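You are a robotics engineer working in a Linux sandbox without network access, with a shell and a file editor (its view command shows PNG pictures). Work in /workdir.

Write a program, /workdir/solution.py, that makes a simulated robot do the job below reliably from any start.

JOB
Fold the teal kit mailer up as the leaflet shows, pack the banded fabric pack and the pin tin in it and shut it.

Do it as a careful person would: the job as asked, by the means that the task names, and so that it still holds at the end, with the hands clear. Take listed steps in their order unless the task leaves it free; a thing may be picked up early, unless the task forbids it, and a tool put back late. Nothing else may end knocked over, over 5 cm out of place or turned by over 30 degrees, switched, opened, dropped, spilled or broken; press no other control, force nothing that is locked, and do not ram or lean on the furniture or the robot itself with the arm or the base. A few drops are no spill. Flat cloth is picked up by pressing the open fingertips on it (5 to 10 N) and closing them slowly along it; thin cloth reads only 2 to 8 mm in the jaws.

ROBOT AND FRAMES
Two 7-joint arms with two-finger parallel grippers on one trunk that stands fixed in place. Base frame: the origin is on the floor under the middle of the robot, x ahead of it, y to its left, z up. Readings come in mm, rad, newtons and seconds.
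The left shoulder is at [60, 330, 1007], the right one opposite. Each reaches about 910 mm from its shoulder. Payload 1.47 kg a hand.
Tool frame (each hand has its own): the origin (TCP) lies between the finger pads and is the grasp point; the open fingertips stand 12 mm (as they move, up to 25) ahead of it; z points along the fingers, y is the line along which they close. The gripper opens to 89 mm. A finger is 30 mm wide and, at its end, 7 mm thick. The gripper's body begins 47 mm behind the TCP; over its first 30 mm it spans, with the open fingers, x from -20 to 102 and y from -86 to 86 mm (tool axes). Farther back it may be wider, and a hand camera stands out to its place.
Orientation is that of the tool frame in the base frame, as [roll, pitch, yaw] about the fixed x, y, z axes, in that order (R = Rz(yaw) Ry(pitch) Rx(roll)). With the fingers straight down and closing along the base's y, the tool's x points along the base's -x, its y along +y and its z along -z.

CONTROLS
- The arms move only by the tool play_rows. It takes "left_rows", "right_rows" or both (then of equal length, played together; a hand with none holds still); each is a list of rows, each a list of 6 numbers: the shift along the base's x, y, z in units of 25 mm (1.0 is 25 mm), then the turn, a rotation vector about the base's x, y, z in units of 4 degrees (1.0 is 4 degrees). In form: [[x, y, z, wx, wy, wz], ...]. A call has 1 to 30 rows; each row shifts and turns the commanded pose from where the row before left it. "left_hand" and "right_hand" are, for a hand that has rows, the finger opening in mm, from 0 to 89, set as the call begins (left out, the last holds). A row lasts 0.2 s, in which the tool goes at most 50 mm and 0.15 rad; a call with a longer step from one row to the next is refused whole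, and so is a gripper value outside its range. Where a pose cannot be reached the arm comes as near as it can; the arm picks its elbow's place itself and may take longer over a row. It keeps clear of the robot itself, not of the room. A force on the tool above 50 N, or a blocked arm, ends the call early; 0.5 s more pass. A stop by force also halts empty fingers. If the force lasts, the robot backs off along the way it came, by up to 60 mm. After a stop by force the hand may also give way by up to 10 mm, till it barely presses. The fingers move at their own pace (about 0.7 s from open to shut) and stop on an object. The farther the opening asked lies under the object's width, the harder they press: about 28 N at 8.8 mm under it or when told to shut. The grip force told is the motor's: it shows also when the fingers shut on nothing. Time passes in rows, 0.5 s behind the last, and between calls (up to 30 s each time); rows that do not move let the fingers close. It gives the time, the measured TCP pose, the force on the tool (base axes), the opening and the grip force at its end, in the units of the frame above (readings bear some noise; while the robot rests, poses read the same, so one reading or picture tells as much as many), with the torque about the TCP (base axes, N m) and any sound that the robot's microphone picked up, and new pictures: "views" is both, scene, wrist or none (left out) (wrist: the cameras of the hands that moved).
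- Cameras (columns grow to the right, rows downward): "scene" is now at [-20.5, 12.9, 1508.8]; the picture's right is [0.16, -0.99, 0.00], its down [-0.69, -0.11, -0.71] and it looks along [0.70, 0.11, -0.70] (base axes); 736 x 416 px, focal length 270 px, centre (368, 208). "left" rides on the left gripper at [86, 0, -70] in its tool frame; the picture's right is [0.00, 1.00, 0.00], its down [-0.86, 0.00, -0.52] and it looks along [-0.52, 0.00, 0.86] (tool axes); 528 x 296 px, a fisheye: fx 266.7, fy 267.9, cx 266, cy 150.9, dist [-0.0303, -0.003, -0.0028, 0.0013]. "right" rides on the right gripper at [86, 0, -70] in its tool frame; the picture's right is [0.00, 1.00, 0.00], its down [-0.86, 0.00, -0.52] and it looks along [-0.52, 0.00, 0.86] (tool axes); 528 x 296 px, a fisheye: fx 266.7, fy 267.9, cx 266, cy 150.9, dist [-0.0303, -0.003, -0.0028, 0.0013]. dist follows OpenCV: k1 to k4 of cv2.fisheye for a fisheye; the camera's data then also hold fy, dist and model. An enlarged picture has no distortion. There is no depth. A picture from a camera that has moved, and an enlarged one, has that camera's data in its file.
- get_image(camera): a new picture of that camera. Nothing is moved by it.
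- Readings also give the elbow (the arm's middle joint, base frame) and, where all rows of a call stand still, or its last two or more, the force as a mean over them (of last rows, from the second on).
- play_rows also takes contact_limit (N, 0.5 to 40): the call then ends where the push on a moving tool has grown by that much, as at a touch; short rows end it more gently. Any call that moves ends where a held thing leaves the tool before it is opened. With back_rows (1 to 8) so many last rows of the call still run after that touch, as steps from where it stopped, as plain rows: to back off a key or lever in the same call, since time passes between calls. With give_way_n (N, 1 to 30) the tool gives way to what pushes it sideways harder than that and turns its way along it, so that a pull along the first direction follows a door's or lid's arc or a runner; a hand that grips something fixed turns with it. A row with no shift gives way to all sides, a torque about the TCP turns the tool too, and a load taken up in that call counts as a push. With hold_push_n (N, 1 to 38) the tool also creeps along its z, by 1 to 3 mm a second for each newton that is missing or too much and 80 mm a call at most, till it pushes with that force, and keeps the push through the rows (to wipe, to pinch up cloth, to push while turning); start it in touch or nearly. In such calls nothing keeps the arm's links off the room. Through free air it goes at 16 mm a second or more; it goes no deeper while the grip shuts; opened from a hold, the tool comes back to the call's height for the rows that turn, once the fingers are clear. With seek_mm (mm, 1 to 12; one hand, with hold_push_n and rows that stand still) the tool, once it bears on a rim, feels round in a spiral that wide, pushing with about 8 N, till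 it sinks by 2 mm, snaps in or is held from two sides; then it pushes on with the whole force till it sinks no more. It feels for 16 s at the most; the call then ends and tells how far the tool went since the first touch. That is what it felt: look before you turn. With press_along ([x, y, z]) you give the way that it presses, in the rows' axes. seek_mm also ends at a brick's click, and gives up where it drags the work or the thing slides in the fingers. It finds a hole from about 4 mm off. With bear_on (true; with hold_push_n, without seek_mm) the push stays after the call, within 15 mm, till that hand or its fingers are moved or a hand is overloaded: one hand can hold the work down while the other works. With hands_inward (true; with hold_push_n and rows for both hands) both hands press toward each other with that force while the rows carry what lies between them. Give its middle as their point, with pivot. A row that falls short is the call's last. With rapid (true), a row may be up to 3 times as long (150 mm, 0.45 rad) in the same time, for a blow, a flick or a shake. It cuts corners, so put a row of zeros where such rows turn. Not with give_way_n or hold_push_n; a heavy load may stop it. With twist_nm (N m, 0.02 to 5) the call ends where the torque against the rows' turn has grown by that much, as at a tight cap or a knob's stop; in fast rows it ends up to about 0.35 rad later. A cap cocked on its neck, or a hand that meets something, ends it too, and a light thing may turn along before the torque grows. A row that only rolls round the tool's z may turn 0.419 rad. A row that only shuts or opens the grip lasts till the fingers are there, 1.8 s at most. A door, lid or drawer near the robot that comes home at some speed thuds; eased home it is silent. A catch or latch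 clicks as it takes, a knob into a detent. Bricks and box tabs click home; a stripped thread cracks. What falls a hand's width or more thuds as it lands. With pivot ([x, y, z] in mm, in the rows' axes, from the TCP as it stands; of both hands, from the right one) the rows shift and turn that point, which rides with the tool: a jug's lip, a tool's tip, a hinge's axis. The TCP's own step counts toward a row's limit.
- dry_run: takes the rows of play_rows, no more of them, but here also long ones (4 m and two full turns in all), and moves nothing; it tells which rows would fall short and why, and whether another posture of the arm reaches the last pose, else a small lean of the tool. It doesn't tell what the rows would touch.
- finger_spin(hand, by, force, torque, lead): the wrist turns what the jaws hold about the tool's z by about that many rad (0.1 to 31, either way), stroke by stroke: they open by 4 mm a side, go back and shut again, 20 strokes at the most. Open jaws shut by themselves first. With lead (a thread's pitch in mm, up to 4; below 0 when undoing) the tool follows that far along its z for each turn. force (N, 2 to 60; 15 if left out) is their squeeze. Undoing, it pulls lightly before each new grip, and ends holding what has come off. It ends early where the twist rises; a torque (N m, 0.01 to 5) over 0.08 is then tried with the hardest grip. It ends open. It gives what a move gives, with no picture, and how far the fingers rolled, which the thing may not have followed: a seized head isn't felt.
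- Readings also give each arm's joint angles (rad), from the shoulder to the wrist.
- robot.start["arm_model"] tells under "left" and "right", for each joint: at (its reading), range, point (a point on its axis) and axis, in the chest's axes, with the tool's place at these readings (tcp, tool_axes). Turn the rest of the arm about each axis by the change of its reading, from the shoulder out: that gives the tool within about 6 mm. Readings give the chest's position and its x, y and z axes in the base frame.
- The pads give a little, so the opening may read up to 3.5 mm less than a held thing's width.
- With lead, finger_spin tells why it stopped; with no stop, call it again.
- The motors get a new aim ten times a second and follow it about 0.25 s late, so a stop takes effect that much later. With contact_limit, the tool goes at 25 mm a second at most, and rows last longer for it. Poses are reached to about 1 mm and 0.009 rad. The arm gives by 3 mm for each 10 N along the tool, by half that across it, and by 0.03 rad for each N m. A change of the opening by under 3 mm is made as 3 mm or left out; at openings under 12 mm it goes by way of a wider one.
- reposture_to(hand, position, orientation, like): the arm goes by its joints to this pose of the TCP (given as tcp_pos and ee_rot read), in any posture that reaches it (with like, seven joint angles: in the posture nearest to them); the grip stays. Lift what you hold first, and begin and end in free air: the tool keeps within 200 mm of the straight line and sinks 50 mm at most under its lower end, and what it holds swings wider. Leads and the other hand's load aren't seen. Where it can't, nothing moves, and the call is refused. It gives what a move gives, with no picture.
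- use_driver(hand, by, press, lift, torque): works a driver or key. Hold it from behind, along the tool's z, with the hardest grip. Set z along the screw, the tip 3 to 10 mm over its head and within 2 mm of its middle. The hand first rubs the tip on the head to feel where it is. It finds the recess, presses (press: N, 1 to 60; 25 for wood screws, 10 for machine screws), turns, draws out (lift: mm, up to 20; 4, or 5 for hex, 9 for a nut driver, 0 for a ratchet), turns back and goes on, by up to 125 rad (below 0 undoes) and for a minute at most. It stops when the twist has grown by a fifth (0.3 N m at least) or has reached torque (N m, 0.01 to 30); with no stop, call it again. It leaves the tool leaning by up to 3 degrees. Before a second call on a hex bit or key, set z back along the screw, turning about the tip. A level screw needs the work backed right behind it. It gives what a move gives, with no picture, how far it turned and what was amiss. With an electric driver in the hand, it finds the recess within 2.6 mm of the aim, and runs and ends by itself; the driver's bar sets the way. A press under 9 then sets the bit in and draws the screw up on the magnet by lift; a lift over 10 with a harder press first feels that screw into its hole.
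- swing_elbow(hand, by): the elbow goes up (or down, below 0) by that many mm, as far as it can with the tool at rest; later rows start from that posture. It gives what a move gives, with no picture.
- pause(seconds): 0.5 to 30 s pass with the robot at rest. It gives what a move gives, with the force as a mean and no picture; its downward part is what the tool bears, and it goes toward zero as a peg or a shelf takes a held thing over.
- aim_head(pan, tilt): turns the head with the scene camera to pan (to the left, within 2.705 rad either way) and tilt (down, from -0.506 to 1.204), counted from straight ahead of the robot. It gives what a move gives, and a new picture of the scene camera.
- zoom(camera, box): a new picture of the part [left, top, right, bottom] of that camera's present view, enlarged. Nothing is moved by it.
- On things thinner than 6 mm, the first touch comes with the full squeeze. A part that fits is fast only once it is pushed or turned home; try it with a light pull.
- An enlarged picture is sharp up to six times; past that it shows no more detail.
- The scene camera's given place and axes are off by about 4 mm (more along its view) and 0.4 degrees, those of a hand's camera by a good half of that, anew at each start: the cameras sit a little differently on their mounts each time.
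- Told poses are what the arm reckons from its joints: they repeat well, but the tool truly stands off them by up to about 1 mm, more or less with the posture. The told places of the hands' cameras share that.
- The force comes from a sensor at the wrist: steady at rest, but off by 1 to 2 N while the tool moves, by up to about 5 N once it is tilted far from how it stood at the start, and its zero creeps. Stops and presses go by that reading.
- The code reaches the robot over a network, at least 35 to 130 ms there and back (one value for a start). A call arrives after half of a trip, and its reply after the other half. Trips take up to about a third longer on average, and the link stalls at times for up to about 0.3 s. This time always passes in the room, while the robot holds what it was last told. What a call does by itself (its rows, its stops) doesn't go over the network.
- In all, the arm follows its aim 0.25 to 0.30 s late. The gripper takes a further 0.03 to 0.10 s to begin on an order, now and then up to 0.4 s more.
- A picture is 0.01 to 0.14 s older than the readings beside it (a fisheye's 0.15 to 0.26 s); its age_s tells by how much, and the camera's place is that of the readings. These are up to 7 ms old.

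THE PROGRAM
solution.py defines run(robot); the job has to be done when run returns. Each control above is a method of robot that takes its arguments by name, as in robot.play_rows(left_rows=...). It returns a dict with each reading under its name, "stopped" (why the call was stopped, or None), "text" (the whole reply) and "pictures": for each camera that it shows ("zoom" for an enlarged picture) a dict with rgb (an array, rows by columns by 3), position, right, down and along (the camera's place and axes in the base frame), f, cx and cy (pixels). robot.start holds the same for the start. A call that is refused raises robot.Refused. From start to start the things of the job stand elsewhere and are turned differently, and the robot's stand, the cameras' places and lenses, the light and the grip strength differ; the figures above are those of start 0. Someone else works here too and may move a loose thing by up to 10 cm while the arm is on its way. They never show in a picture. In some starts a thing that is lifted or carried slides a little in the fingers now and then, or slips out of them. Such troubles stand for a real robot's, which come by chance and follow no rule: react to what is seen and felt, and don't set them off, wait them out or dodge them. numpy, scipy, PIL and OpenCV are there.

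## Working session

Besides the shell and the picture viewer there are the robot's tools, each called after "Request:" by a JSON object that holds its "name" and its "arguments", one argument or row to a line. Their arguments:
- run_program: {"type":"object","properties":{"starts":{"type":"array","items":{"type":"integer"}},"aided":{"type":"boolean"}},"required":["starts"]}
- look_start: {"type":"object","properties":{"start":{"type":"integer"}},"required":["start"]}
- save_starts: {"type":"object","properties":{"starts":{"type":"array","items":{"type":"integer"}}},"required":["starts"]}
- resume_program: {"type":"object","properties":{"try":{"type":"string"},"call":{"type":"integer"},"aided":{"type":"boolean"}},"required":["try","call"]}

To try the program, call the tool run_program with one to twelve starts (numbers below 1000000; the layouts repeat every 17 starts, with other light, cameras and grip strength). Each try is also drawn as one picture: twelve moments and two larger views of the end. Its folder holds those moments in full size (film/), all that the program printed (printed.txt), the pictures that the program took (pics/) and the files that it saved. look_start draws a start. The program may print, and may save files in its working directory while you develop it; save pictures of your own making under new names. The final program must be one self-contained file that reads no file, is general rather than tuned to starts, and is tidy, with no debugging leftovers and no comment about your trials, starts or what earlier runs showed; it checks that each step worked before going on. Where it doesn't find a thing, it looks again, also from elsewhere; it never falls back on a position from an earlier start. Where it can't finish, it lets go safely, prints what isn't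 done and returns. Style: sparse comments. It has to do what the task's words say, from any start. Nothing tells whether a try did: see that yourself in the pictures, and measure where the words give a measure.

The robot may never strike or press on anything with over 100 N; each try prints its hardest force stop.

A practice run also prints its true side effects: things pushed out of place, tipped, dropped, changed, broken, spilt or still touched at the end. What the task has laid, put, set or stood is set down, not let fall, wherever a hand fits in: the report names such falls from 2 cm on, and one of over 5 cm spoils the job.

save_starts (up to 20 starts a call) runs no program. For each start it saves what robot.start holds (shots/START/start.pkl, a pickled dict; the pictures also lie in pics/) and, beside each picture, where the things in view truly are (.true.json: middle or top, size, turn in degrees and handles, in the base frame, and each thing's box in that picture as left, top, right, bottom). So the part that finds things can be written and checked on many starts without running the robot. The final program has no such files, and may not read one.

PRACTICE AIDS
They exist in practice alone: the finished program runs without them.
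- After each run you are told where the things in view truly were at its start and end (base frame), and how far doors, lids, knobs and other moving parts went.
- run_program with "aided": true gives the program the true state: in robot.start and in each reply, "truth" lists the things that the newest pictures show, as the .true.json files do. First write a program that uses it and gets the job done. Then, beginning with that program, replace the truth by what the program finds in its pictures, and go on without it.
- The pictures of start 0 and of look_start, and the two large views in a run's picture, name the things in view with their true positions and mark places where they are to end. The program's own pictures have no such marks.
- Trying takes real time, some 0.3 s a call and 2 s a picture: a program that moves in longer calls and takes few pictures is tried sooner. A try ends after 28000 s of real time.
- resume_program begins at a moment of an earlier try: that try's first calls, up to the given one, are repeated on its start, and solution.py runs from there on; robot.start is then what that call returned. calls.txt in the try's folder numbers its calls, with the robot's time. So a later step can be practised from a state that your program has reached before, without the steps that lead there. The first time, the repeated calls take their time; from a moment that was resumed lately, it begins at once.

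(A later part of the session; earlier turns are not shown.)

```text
truly, at the start (base frame, mm): teal kit mailer middle [645.0, 36.0, 741.0], turned 138.0 degrees; banded fabric pack middle [549.0, 347.0, 749.0], turned 62.0 degrees; teal kit mailer inside top [642.0, 33.0, 743.0], turned 138.0 degrees; pin tin middle [623.0, -282.0, 749.0], turned -79.0 degrees; teal kit mailer left lid wing middle [601.0, -161.0, 741.0], turned to 0.0 degrees (shut 90.0, open 0.0); teal kit mailer tuck flap middle [472.0, -155.0, 741.0], turned to -0.0 degrees (shut 90.0, open 0.0); teal kit mailer lid middle [527.0, -93.0, 741.0], turned to -0.0 degrees (shut 90.0, open 0.0); teal kit mailer left back ear middle [668.0, -102.0, 741.0], turned to 0.0 degrees (shut 90.0, open 0.0); teal kit mailer right inner wall middle [505.0, 163.0, 741.0], turned to 0.0 degrees (shut 90.0, open 0.0); teal kit mailer right wall top middle [530.0, 140.0, 741.0], turned to 0.0 degrees (shut 90.0, open 0.0); teal kit mailer back wall middle [585.0, -29.0, 741.0], turned to -0.0 degrees (shut 90.0, open 0.0); teal kit mailer right outer wall middle [556.0, 116.0, 741.0], turned to -0.0 degrees (shut 90.0, open 0.0); teal kit mailer right back ear middle [505.0, 46.0, 741.0], turned to 0.0 degrees (shut 90.0, open 0.0); teal kit mailer right lid wing middle [453.0, -26.0, 741.0], turned to 0.0 degrees (shut 90.0, open 0.0); teal kit mailer left wall top middle [759.0, -68.0, 741.0], turned to 0.0 degrees (shut 90.0, open 0.0); teal kit mailer left outer wall middle [733.0, -45.0, 741.0], turned to -0.0 degrees (shut 90.0, open 0.0)
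truly, at the end (base frame, mm): teal kit mailer middle [486.0, 1.0, 741.0], turned -93.0 degrees; banded fabric pack middle [491.0, 32.0, 752.0], turned -3.0 degrees; teal kit mailer inside top [490.0, 1.0, 743.0], turned -93.0 degrees; pin tin middle [487.0, -35.0, 752.0], turned -3.0 degrees; teal kit mailer right wall top middle [482.0, -84.0, 804.0], turned to 93.3 degrees (shut 90.0, open 0.0); teal kit mailer left wall top middle [491.0, 87.0, 804.0], turned to 92.2 degrees (shut 90.0, open 0.0); teal kit mailer left front ear middle [459.0, 88.0, 772.0], turned to 89.5 degrees (shut 90.0, open 0.0); teal kit mailer right front ear middle [450.0, -82.0, 772.0], turned to 89.5 degrees (shut 90.0, open 0.0); teal kit mailer right outer wall middle [482.0, -87.0, 773.0], turned to 89.6 degrees (shut 90.0, open 0.0); teal kit mailer left outer wall middle [491.0, 90.0, 773.0], turned to 89.6 degrees (shut 90.0, open 0.0); teal kit mailer left inner wall middle [490.0, 83.0, 773.0], turned to 87.2 degrees (shut 90.0, open 0.0); teal kit mailer right inner wall middle [482.0, -80.0, 773.0], turned to 86.0 degrees (shut 90.0, open 0.0); teal kit mailer left lid wing middle [491.0, 75.0, 780.0], turned to 97.9 degrees (shut 90.0, open 0.0); teal kit mailer right lid wing middle [483.0, -73.0, 780.0], turned to 97.2 degrees (shut 90.0, open 0.0); teal kit mailer right back ear middle [513.0, -85.0, 771.0], turned to 89.5 degrees (shut 90.0, open 0.0); teal kit mailer left back ear middle [521.0, 85.0, 771.0], turned to 89.5 degrees (shut 90.0, open 0.0)
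truly, parts that move: teal kit mailer left lid wing turns from 90 (shut) to 0 (open) degrees: 0 at the start, -0.2 to 164.4 on the way, 97.9 at the end; teal kit mailer tuck flap turns from 90 (shut) to 0 (open) degrees: -0 at the start, -0 to 110.5 on the way, 88.8 at the end; teal kit mailer lid turns from 90 (shut) to 0 (open) degrees: -0 at the start, -1.8 to 90.8 on the way, 90.8 at the end; teal kit mailer left back ear turns from 90 (shut) to 0 (open) degrees: 0 at the start, -42.8 to 159.5 on the way, 89.5 at the end; teal kit mailer right inner wall turns from 90 (shut) to 0 (open) degrees: 0 at the start, 0 to 108.8 on the way, 86 at the end; teal kit mailer right wall top turns from 90 (shut) to 0 (open) degrees: 0 at the start, -0.6 to 99.6 on the way, 93.3 at the end; teal kit mailer back wall turns from 90 (shut) to 0 (open) degrees: -0 at the start, -0.2 to 151.4 on the way, 91.1 at the end; teal kit mailer right outer wall turns from 90 (shut) to 0 (open) degrees: -0 at the start, -0.2 to 90.4 on the way, 89.6 at the end
The mailer is folded, packed and shut.

start 1018: the program ran to its end; ended at 1051 s after 483 calls; force stops 0; side effects: none; picture: runs/063_start1018/film.png
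truly, at the start (base frame, mm): teal kit mailer middle [598.0, -109.0, 741.0], turned -28.0 degrees; banded fabric pack middle [574.0, 272.0, 749.0], turned 92.0 degrees; teal kit mailer inside top [599.0, -105.0, 743.0], turned -28.0 degrees; pin tin middle [645.0, -364.0, 749.0], turned -65.0 degrees
truly, at the end (base frame, mm): teal kit mailer middle [486.0, 3.0, 741.0], turned -92.0 degrees; banded fabric pack middle [491.0, 33.0, 752.0], turned 0.0 degrees; teal kit mailer inside top [490.0, 3.0, 743.0], turned -92.0 degrees; pin tin middle [486.0, -34.0, 752.0], turned -1.0 degrees; teal kit mailer left wall top middle [489.0, 88.0, 804.0], turned to 92.5 degrees (shut 90.0, open 0.0); teal kit mailer right wall top middle [484.0, -82.0, 804.0], turned to 92.9 degrees (shut 90.0, open 0.0); teal kit mailer left front ear middle [457.0, 89.0, 772.0], turned to 89.5 degrees (shut 90.0, open 0.0); teal kit mailer left outer wall middle [489.0, 91.0, 773.0], turned to 89.6 degrees (shut 90.0, open 0.0); teal kit mailer right front ear middle [452.0, -81.0, 772.0], turned to 89.5 degrees (shut 90.0, open 0.0); teal kit mailer right outer wall middle [484.0, -86.0, 773.0], turned to 89.6 degrees (shut 90.0, open 0.0); teal kit mailer left inner wall middle [489.0, 84.0, 773.0], turned to 86.8 degrees (shut 90.0, open 0.0); teal kit mailer left lid wing middle [489.0, 77.0, 780.0], turned to 97.8 degrees (shut 90.0, open 0.0); teal kit mailer right inner wall middle [484.0, -78.0, 773.0], turned to 86.5 degrees (shut 90.0, open 0.0); teal kit mailer right lid wing middle [485.0, -71.0, 780.0], turned to 98.8 degrees (shut 90.0, open 0.0); teal kit mailer left back ear middle [520.0, 87.0, 771.0], turned to 89.5 degrees (shut 90.0, open 0.0); teal kit mailer right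 back ear middle [515.0, -83.0, 771.0], turned to 89.5 degrees (shut 90.0, open 0.0)
truly, parts that move: teal kit mailer left lid wing turns from 90 (shut) to 0 (open) degrees: 0 at the start, -0.2 to 164.4 on the way, 97.8 at the end; teal kit mailer left back ear turns from 90 (shut) to 0 (open) degrees: 0 at the start, -41.1 to 159 on the way, 89.5 at the end; teal kit mailer left inner wall turns from 90 (shut) to 0 (open) degrees: 0 at the start, 0 to 108.1 on the way, 86.8 at the end; teal kit mailer front wall turns from 90 (shut) to 0 (open) degrees: 0 at the start, 0 to 137.7 on the way, 89.3 at the end; teal kit mailer left front ear turns from 90 (shut) to 0 (open) degrees: -0 at the start, -5.9 to 159.6 on the way, 89.5 at the end; teal kit mailer right front ear turns from 90 (shut) to 0 (open) degrees: -0 at the start, -5.9 to 160 on the way, 89.5 at the end; teal kit mailer left outer wall turns from 90 (shut) to 0 (open) degrees: -0 at the start, -0 to 90.4 on the way, 89.6 at the end; teal kit mailer left wall top turns from 90 (shut) to 0 (open) degrees: 0 at the start, -0.1 to 99.1 on the way, 92.5 at the end
Trouble: stopped in row 5 (left hand): the force on the tool changed by as much as was asked; the commanded pose now lies on the row's line, as far along as the tool got
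The mailer is folded, packed and shut.

start 1023: the program ran to its end; ended at 1030 s after 487 calls; force stops 0; side effects: none; picture: runs/063_start1023/film.png
truly, at the start (base frame, mm): teal kit mailer middle [577.0, 17.0, 741.0], turned -139.0 degrees; banded fabric pack middle [586.0, 312.0, 749.0], turned -56.0 degrees; teal kit mailer inside top [579.0, 14.0, 743.0], turned -139.0 degrees; pin tin middle [617.0, -327.0, 749.0], turned -86.0 degrees; teal kit mailer right inner wall middle [433.0, -106.0, 741.0], turned to 0.0 degrees (shut 90.0, open 0.0); teal kit mailer right wall top middle [459.0, -84.0, 741.0], turned to 0.0 degrees (shut 90.0, open 0.0); teal kit mailer front wall middle [520.0, 83.0, 741.0], turned to 0.0 degrees (shut 90.0, open 0.0); teal kit mailer right back ear middle [550.0, -121.0, 741.0], turned to 0.0 degrees (shut 90.0, open 0.0); teal kit mailer right outer wall middle [486.0, -61.0, 741.0], turned to -0.0 degrees (shut 90.0, open 0.0); teal kit mailer right front ear middle [437.0, 11.0, 741.0], turned to -0.0 degrees (shut 90.0, open 0.0); teal kit mailer left front ear middle [604.0, 154.0, 741.0], turned to -0.0 degrees (shut 90.0, open 0.0); teal kit mailer right lid wing middle [614.0, -181.0, 741.0], turned to 0.0 degrees (shut 90.0, open 0.0); teal kit mailer left outer wall middle [668.0, 95.0, 741.0], turned to -0.0 degrees (shut 90.0, open 0.0); teal kit mailer back wall middle [634.0, -50.0, 741.0], turned to -0.0 degrees (shut 90.0, open 0.0); teal kit mailer left wall top middle [694.0, 118.0, 741.0], turned to 0.0 degrees (shut 90.0, open 0.0); teal kit mailer lid middle [690.0, -116.0, 741.0], turned to -0.0 degrees (shut 90.0, open 0.0)
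truly, at the end (base frame, mm): teal kit mailer middle [486.0, -1.0, 741.0], turned -91.0 degrees; banded fabric pack middle [491.0, 29.0, 752.0], turned 179.0 degrees; teal kit mailer inside top [490.0, -1.0, 743.0], turned -91.0 degrees; pin tin middle [486.0, -38.0, 752.0], turned -1.0 degrees; teal kit mailer right wall top middle [484.0, -86.0, 804.0], turned to 93.2 degrees (shut 90.0, open 0.0); teal kit mailer left wall top middle [487.0, 84.0, 804.0], turned to 92.2 degrees (shut 90.0, open 0.0); teal kit mailer right front ear middle [452.0, -85.0, 772.0], turned to 89.5 degrees (shut 90.0, open 0.0); teal kit mailer left front ear middle [456.0, 85.0, 772.0], turned to 89.5 degrees (shut 90.0, open 0.0); teal kit mailer right outer wall middle [484.0, -89.0, 773.0], turned to 89.6 degrees (shut 90.0, open 0.0); teal kit mailer left outer wall middle [487.0, 88.0, 773.0], turned to 89.6 degrees (shut 90.0, open 0.0); teal kit mailer right inner wall middle [484.0, -82.0, 773.0], turned to 86.1 degrees (shut 90.0, open 0.0); teal kit mailer right lid wing middle [485.0, -75.0, 780.0], turned to 98.4 degrees (shut 90.0, open 0.0); teal kit mailer left inner wall middle [487.0, 80.0, 773.0], turned to 87.2 degrees (shut 90.0, open 0.0); teal kit mailer left lid wing middle [488.0, 73.0, 780.0], turned to 97.4 degrees (shut 90.0, open 0.0); teal kit mailer right back ear middle [515.0, -87.0, 771.0], turned to 89.5 degrees (shut 90.0, open 0.0); teal kit mailer left back ear middle [518.0, 84.0, 771.0], turned to 89.5 degrees (shut 90.0, open 0.0)
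truly, parts that move: teal kit mailer right inner wall turns from 90 (shut) to 0 (open) degrees: 0 at the start, 0 to 107.1 on the way, 86.1 at the end; teal kit mailer right wall top turns from 90 (shut) to 0 (open) degrees: 0 at the start, -0.6 to 99.5 on the way, 93.2 at the end; teal kit mailer front wall turns from 90 (shut) to 0 (open) degrees: 0 at the start, 0 to 135.8 on the way, 89.2 at the end; teal kit mailer right back ear turns from 90 (shut) to 0 (open) degrees: 0 at the start, -41.1 to 158.5 on the way, 89.5 at the end; teal kit mailer right outer wall turns from 90 (shut) to 0 (open) degrees: -0 at the start, -0.1 to 90.5 on the way, 89.6 at the end; teal kit mailer right front ear turns from 90 (shut) to 0 (open) degrees: -0 at the start, -2.6 to 160.7 on the way, 89.5 at the end; teal kit mailer left front ear turns from 90 (shut) to 0 (open) degrees: -0 at the start, -2.6 to 159.9 on the way, 89.5 at the end; teal kit mailer right lid wing turns from 90 (shut) to 0 (open) degrees: 0 at the start, -0.1 to 165.4 on the way, 98.4 at the end
Trouble: the right wall does not roll over
The mailer is folded, packed and shut.

start 1024: the program ran to its end; ended at 1031 s after 476 calls; force stops 0; side effects: none; picture: runs/063_start1024/film.png
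truly, at the start (base frame, mm): teal kit mailer middle [630.0, -135.0, 741.0], turned 17.0 degrees; banded fabric pack middle [552.0, 222.0, 749.0], turned -69.0 degrees; teal kit mailer inside top [628.0, -132.0, 743.0], turned 17.0 degrees; pin tin middle [632.0, -372.0, 749.0], turned -121.0 degrees; teal kit mailer tuck flap middle [555.0, 111.0, 741.0], turned to -0.0 degrees (shut 90.0, open 0.0); teal kit mailer left inner wall middle [448.0, -190.0, 741.0], turned to 0.0 degrees (shut 90.0, open 0.0); teal kit mailer left lid wing middle [483.0, 3.0, 741.0], turned to 0.0 degrees (shut 90.0, open 0.0); teal kit mailer left wall top middle [481.0, -180.0, 741.0], turned to 0.0 degrees (shut 90.0, open 0.0); teal kit mailer left front ear middle [549.0, -250.0, 741.0], turned to -0.0 degrees (shut 90.0, open 0.0); teal kit mailer left outer wall middle [515.0, -170.0, 741.0], turned to -0.0 degrees (shut 90.0, open 0.0); teal kit mailer lid middle [579.0, 32.0, 741.0], turned to -0.0 degrees (shut 90.0, open 0.0); teal kit mailer left back ear middle [499.0, -84.0, 741.0], turned to 0.0 degrees (shut 90.0, open 0.0); teal kit mailer right lid wing middle [675.0, 61.0, 741.0], turned to 0.0 degrees (shut 90.0, open 0.0); teal kit mailer back wall middle [604.0, -51.0, 741.0], turned to -0.0 degrees (shut 90.0, open 0.0); teal kit mailer front wall middle [655.0, -219.0, 741.0], turned to 0.0 degrees (shut 90.0, open 0.0); teal kit mailer right back ear middle [710.0, -21.0, 741.0], turned to 0.0 degrees (shut 90.0, open 0.0)
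truly, at the end (base frame, mm): teal kit mailer middle [496.0, 2.0, 741.0], turned -91.0 degrees; banded fabric pack middle [499.0, 33.0, 752.0], turned -178.0 degrees; teal kit mailer inside top [500.0, 2.0, 743.0], turned -91.0 degrees; pin tin middle [496.0, -35.0, 752.0], turned -1.0 degrees; teal kit mailer left wall top middle [497.0, 87.0, 804.0], turned to 92.3 degrees (shut 90.0, open 0.0); teal kit mailer right wall top middle [494.0, -83.0, 804.0], turned to 92.8 degrees (shut 90.0, open 0.0); teal kit mailer left front ear middle [465.0, 88.0, 772.0], turned to 89.5 degrees (shut 90.0, open 0.0); teal kit mailer right front ear middle [463.0, -82.0, 772.0], turned to 89.5 degrees (shut 90.0, open 0.0); teal kit mailer left outer wall middle [497.0, 91.0, 773.0], turned to 89.6 degrees (shut 90.0, open 0.0); teal kit mailer right outer wall middle [494.0, -86.0, 773.0], turned to 89.6 degrees (shut 90.0, open 0.0); teal kit mailer left inner wall middle [497.0, 84.0, 773.0], turned to 87.0 degrees (shut 90.0, open 0.0); teal kit mailer left lid wing middle [497.0, 76.0, 781.0], turned to 99.0 degrees (shut 90.0, open 0.0); teal kit mailer right inner wall middle [495.0, -79.0, 773.0], turned to 86.5 degrees (shut 90.0, open 0.0); teal kit mailer right lid wing middle [495.0, -72.0, 781.0], turned to 96.6 degrees (shut 90.0, open 0.0); teal kit mailer left back ear middle [528.0, 87.0, 771.0], turned to 89.5 degrees (shut 90.0, open 0.0); teal kit mailer right back ear middle [525.0, -83.0, 771.0], turned to 89.5 degrees (shut 90.0, open 0.0)
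truly, parts that move: teal kit mailer tuck flap turns from 90 (shut) to 0 (open) degrees: -0 at the start, -0.3 to 113.9 on the way, 90.3 at the end; teal kit mailer left inner wall turns from 90 (shut) to 0 (open) degrees: 0 at the start, 0 to 107.8 on the way, 87 at the end; teal kit mailer left lid wing turns from 90 (shut) to 0 (open) degrees: 0 at the start, -0.4 to 166.6 on the way, 99 at the end; teal kit mailer left wall top turns from 90 (shut) to 0 (open) degrees: 0 at the start, 0 to 99.3 on the way, 92.3 at the end; teal kit mailer left front ear turns from 90 (shut) to 0 (open) degrees: -0 at the start, -3.3 to 158.8 on the way, 89.5 at the end; teal kit mailer left outer wall turns from 90 (shut) to 0 (open) degrees: -0 at the start, -0.1 to 90.4 on the way, 89.6 at the end; teal kit mailer lid turns from 90 (shut) to 0 (open) degrees: -0 at the start, -1.8 to 89.3 on the way, 89.3 at the end; teal kit mailer left back ear turns from 90 (shut) to 0 (open) degrees: 0 at the start, -39.6 to 160.2 on the way, 89.5 at the end
The mailer is folded, packed and shut.

start 1025: the program ran to its end; ended at 1024 s after 481 calls; force stops 1, the hardest at 50 N; side effects: none; picture: runs/063_start1025/film.png
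truly, at the start (base frame, mm): teal kit mailer middle [589.0, -87.0, 741.0], turned -25.0 degrees; banded fabric pack middle [559.0, 241.0, 749.0], turned -134.0 degrees; teal kit mailer inside top [591.0, -83.0, 743.0], turned -25.0 degrees; pin tin middle [611.0, -330.0, 749.0], turned -91.0 degrees; teal kit mailer left back ear middle [525.0, 37.0, 741.0], turned to 0.0 degrees (shut 90.0, open 0.0); teal kit mailer left lid wing middle [571.0, 114.0, 741.0], turned to 0.0 degrees (shut 90.0, open 0.0); teal kit mailer left inner wall middle [417.0, -8.0, 741.0], turned to 0.0 degrees (shut 90.0, open 0.0); teal kit mailer left wall top middle [448.0, -23.0, 741.0], turned to 0.0 degrees (shut 90.0, open 0.0); teal kit mailer left outer wall middle [480.0, -37.0, 741.0], turned to -0.0 degrees (shut 90.0, open 0.0); teal kit mailer back wall middle [626.0, -7.0, 741.0], turned to -0.0 degrees (shut 90.0, open 0.0); teal kit mailer lid middle [662.0, 72.0, 741.0], turned to -0.0 degrees (shut 90.0, open 0.0); teal kit mailer left front ear middle [453.0, -120.0, 741.0], turned to -0.0 degrees (shut 90.0, open 0.0); teal kit mailer front wall middle [553.0, -167.0, 741.0], turned to 0.0 degrees (shut 90.0, open 0.0); teal kit mailer tuck flap middle [696.0, 147.0, 741.0], turned to -0.0 degrees (shut 90.0, open 0.0); teal kit mailer right front ear middle [653.0, -211.0, 741.0], turned to -0.0 degrees (shut 90.0, open 0.0); teal kit mailer right lid wing middle [753.0, 30.0, 741.0], turned to 0.0 degrees (shut 90.0, open 0.0)
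truly, at the end (base frame, mm): teal kit mailer middle [489.0, 3.0, 741.0], turned -92.0 degrees; banded fabric pack middle [493.0, 33.0, 752.0], turned -180.0 degrees; teal kit mailer inside top [493.0, 3.0, 743.0], turned -92.0 degrees; pin tin middle [490.0, -34.0, 752.0], turned -2.0 degrees; teal kit mailer left wall top middle [492.0, 89.0, 804.0], turned to 92.3 degrees (shut 90.0, open 0.0); teal kit mailer right wall top middle [486.0, -82.0, 804.0], turned to 92.9 degrees (shut 90.0, open 0.0); teal kit mailer left front ear middle [460.0, 89.0, 772.0], turned to 89.5 degrees (shut 90.0, open 0.0); teal kit mailer left outer wall middle [492.0, 92.0, 773.0], turned to 89.6 degrees (shut 90.0, open 0.0); teal kit mailer right front ear middle [454.0, -81.0, 772.0], turned to 89.5 degrees (shut 90.0, open 0.0); teal kit mailer right outer wall middle [486.0, -85.0, 773.0], turned to 89.6 degrees (shut 90.0, open 0.0); teal kit mailer left inner wall middle [491.0, 85.0, 773.0], turned to 87.1 degrees (shut 90.0, open 0.0); teal kit mailer left lid wing middle [492.0, 77.0, 781.0], turned to 99.2 degrees (shut 90.0, open 0.0); teal kit mailer right inner wall middle [486.0, -78.0, 773.0], turned to 86.5 degrees (shut 90.0, open 0.0); teal kit mailer right lid wing middle [487.0, -70.0, 780.0], turned to 97.8 degrees (shut 90.0, open 0.0); teal kit mailer left back ear middle [522.0, 87.0, 771.0], turned to 89.5 degrees (shut 90.0, open 0.0); teal kit mailer right back ear middle [517.0, -83.0, 771.0], turned to 89.5 degrees (shut 90.0, open 0.0)
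truly, parts that move: teal kit mailer left back ear turns from 90 (shut) to 0 (open) degrees: 0 at the start, -40.4 to 159.3 on the way, 89.5 at the end; teal kit mailer left lid wing turns from 90 (shut) to 0 (open) degrees: 0 at the start, -0.1 to 166.8 on the way, 99.2 at the end; teal kit mailer left inner wall turns from 90 (shut) to 0 (open) degrees: 0 at the start, 0 to 107.6 on the way, 87.1 at the end; teal kit mailer left wall top turns from 90 (shut) to 0 (open) degrees: 0 at the start, -0.1 to 98.8 on the way, 92.3 at the end; teal kit mailer left outer wall turns from 90 (shut) to 0 (open) degrees: -0 at the start, -0.1 to 90.4 on the way, 89.6 at the end; teal kit mailer back wall turns from 90 (shut) to 0 (open) degrees: -0 at the start, -0.2 to 150.8 on the way, 91 at the end; teal kit mailer lid turns from 90 (shut) to 0 (open) degrees: -0 at the start, -1.5 to 90.1 on the way, 90 at the end; teal kit mailer left front ear turns from 90 (shut) to 0 (open) degrees: -0 at the start, -3.5 to 159.4 on the way, 89.5 at the end
The mailer is folded, packed and shut.

start 1026: the program ran to its end; ended at 995 s after 469 calls; force stops 0; side effects: none; picture: runs/063_start1026/film.png
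truly, at the start (base frame, mm): teal kit mailer middle [565.0, 63.0, 741.0], turned -11.0 degrees; banded fabric pack middle [563.0, 439.0, 749.0], turned 153.0 degrees; teal kit mailer inside top [566.0, 67.0, 743.0], turned -11.0 degrees; pin tin middle [619.0, -189.0, 749.0], turned -76.0 degrees; teal kit mailer left lid wing middle [500.0, 254.0, 741.0], turned to 0.0 degrees (shut 90.0, open 0.0); teal kit mailer left back ear middle [474.0, 169.0, 741.0], turned to 0.0 degrees (shut 90.0, open 0.0); teal kit mailer tuck flap middle [614.0, 315.0, 741.0], turned to -0.0 degrees (shut 90.0, open 0.0); teal kit mailer lid middle [599.0, 234.0, 741.0], turned to -0.0 degrees (shut 90.0, open 0.0); teal kit mailer left front ear middle [441.0, -1.0, 741.0], turned to -0.0 degrees (shut 90.0, open 0.0); teal kit mailer back wall middle [582.0, 149.0, 741.0], turned to -0.0 degrees (shut 90.0, open 0.0); teal kit mailer left wall top middle [413.0, 93.0, 741.0], turned to -0.0 degrees (shut 90.0, open 0.0); teal kit mailer left inner wall middle [379.0, 99.0, 741.0], turned to -0.0 degrees (shut 90.0, open 0.0); teal kit mailer left outer wall middle [447.0, 86.0, 741.0], turned to -0.0 degrees (shut 90.0, open 0.0); teal kit mailer front wall middle [548.0, -23.0, 741.0], turned to 0.0 degrees (shut 90.0, open 0.0); teal kit mailer right lid wing middle [697.0, 215.0, 741.0], turned to 0.0 degrees (shut 90.0, open 0.0); teal kit mailer right back ear middle [690.0, 127.0, 741.0], turned to 0.0 degrees (shut 90.0, open 0.0)
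truly, at the end (base frame, mm): teal kit mailer middle [488.0, 2.0, 741.0], turned -92.0 degrees; banded fabric pack middle [493.0, 33.0, 752.0], turned -1.0 degrees; teal kit mailer inside top [492.0, 1.0, 743.0], turned -92.0 degrees; pin tin middle [491.0, -34.0, 752.0], turned -2.0 degrees; teal kit mailer left wall top middle [491.0, 87.0, 804.0], turned to 91.9 degrees (shut 90.0, open 0.0); teal kit mailer right wall top middle [485.0, -84.0, 804.0], turned to 92.9 degrees (shut 90.0, open 0.0); teal kit mailer left front ear middle [459.0, 88.0, 772.0], turned to 89.5 degrees (shut 90.0, open 0.0); teal kit mailer right front ear middle [454.0, -82.0, 772.0], turned to 89.5 degrees (shut 90.0, open 0.0); teal kit mailer left outer wall middle [491.0, 90.0, 773.0], turned to 89.6 degrees (shut 90.0, open 0.0); teal kit mailer right outer wall middle [485.0, -87.0, 773.0], turned to 89.6 degrees (shut 90.0, open 0.0); teal kit mailer left inner wall middle [491.0, 83.0, 773.0], turned to 87.4 degrees (shut 90.0, open 0.0); teal kit mailer right inner wall middle [485.0, -80.0, 773.0], turned to 86.5 degrees (shut 90.0, open 0.0); teal kit mailer left lid wing middle [491.0, 76.0, 780.0], turned to 97.5 degrees (shut 90.0, open 0.0); teal kit mailer right lid wing middle [486.0, -72.0, 780.0], turned to 98.3 degrees (shut 90.0, open 0.0); teal kit mailer right back ear middle [516.0, -84.0, 771.0], turned to 89.5 degrees (shut 90.0, open 0.0); teal kit mailer left back ear middle [522.0, 86.0, 771.0], turned to 89.5 degrees (shut 90.0, open 0.0)
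truly, parts that move: teal kit mailer left lid wing turns from 90 (shut) to 0 (open) degrees: 0 at the start, 0 to 164 on the way, 97.5 at the end; teal kit mailer left back ear turns from 90 (shut) to 0 (open) degrees: 0 at the start, -41.9 to 157.7 on the way, 89.5 at the end; teal kit mailer tuck flap turns from 90 (shut) to 0 (open) degrees: -0 at the start, -0.7 to 113.1 on the way, 89.7 at the end; teal kit mailer lid turns from 90 (shut) to 0 (open) degrees: -0 at the start, -1.5 to 90 on the way, 90 at the end; teal kit mailer left front ear turns from 90 (shut) to 0 (open) degrees: -0 at the start, -5.8 to 160.7 on the way, 89.5 at the end; teal kit mailer back wall turns from 90 (shut) to 0 (open) degrees: -0 at the start, -0.1 to 151.2 on the way, 91.2 at the end; teal kit mailer left wall top turns from 90 (shut) to 0 (open) degrees: -0 at the start, -0 to 99.2 on the way, 91.9 at the end; teal kit mailer left inner wall turns from 90 (shut) to 0 (open) degrees: -0 at the start, -0 to 110 on the way, 87.4 at the end
The mailer is folded, packed and shut.

start 1027: the program ran to its end; ended at 922 s after 439 calls; force stops 0; side effects: none; picture: runs/063_start1027/film.png
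truly, at the start (base frame, mm): teal kit mailer middle [516.0, 34.0, 741.0], turned -117.0 degrees; banded fabric pack middle [550.0, 393.0, 749.0], turned -160.0 degrees; teal kit mailer inside top [520.0, 33.0, 743.0], turned -117.0 degrees; pin tin middle [610.0, -235.0, 749.0], turned -65.0 degrees; teal kit mailer right inner wall middle [431.0, -135.0, 741.0], turned to 0.0 degrees (shut 90.0, open 0.0); teal kit mailer right wall top middle [447.0, -104.0, 741.0], turned to 0.0 degrees (shut 90.0, open 0.0); teal kit mailer right outer wall middle [462.0, -73.0, 741.0], turned to -0.0 degrees (shut 90.0, open 0.0); teal kit mailer right back ear middle [544.0, -103.0, 741.0], turned to 0.0 degrees (shut 90.0, open 0.0); teal kit mailer right front ear middle [390.0, -25.0, 741.0], turned to -0.0 degrees (shut 90.0, open 0.0); teal kit mailer right lid wing middle [628.0, -134.0, 741.0], turned to 0.0 degrees (shut 90.0, open 0.0); teal kit mailer back wall middle [595.0, -5.0, 741.0], turned to -0.0 degrees (shut 90.0, open 0.0); teal kit mailer front wall middle [438.0, 74.0, 741.0], turned to 0.0 degrees (shut 90.0, open 0.0); teal kit mailer left front ear middle [488.0, 171.0, 741.0], turned to -0.0 degrees (shut 90.0, open 0.0); teal kit mailer lid middle [672.0, -44.0, 741.0], turned to -0.0 degrees (shut 90.0, open 0.0); teal kit mailer left outer wall middle [570.0, 142.0, 741.0], turned to -0.0 degrees (shut 90.0, open 0.0); teal kit mailer left wall top middle [586.0, 173.0, 741.0], turned to 0.0 degrees (shut 90.0, open 0.0)
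truly, at the end (base frame, mm): teal kit mailer middle [485.0, 0.0, 741.0], turned -91.0 degrees; banded fabric pack middle [490.0, 30.0, 752.0], turned 180.0 degrees; teal kit mailer inside top [489.0, -1.0, 743.0], turned -91.0 degrees; pin tin middle [484.0, -37.0, 752.0], turned -1.0 degrees; teal kit mailer right wall top middle [484.0, -86.0, 804.0], turned to 93.0 degrees (shut 90.0, open 0.0); teal kit mailer left wall top middle [487.0, 85.0, 804.0], turned to 92.3 degrees (shut 90.0, open 0.0); teal kit mailer left front ear middle [455.0, 85.0, 772.0], turned to 89.5 degrees (shut 90.0, open 0.0); teal kit mailer right front ear middle [452.0, -85.0, 772.0], turned to 89.5 degrees (shut 90.0, open 0.0); teal kit mailer right outer wall middle [484.0, -89.0, 773.0], turned to 89.6 degrees (shut 90.0, open 0.0); teal kit mailer left outer wall middle [487.0, 88.0, 773.0], turned to 89.6 degrees (shut 90.0, open 0.0); teal kit mailer right inner wall middle [484.0, -82.0, 773.0], turned to 86.3 degrees (shut 90.0, open 0.0); teal kit mailer left inner wall middle [487.0, 81.0, 773.0], turned to 87.0 degrees (shut 90.0, open 0.0); teal kit mailer right lid wing middle [484.0, -74.0, 780.0], turned to 98.0 degrees (shut 90.0, open 0.0); teal kit mailer left lid wing middle [487.0, 73.0, 781.0], turned to 99.5 degrees (shut 90.0, open 0.0); teal kit mailer right back ear middle [515.0, -86.0, 771.0], turned to 89.5 degrees (shut 90.0, open 0.0); teal kit mailer left back ear middle [518.0, 84.0, 771.0], turned to 89.5 degrees (shut 90.0, open 0.0)
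truly, parts that move: teal kit mailer right inner wall turns from 90 (shut) to 0 (open) degrees: 0 at the start, 0 to 109.2 on the way, 86.3 at the end; teal kit mailer right wall top turns from 90 (shut) to 0 (open) degrees: 0 at the start, -0.7 to 99.5 on the way, 93 at the end; teal kit mailer right outer wall turns from 90 (shut) to 0 (open) degrees: -0 at the start, -0 to 90.4 on the way, 89.6 at the end; teal kit mailer right back ear turns from 90 (shut) to 0 (open) degrees: 0 at the start, -40.5 to 159.2 on the way, 89.5 at the end; teal kit mailer right front ear turns from 90 (shut) to 0 (open) degrees: -0 at the start, -4.7 to 159.9 on the way, 89.5 at the end; teal kit mailer right lid wing turns from 90 (shut) to 0 (open) degrees: 0 at the start, 0 to 164.7 on the way, 98 at the end; teal kit mailer back wall turns from 90 (shut) to 0 (open) degrees: -0 at the start, -0.1 to 150.9 on the way, 91.1 at the end; teal kit mailer front wall turns from 90 (shut) to 0 (open) degrees: 0 at the start, 0 to 137.1 on the way, 89.2 at the end
The mailer is folded, packed and shut.
```

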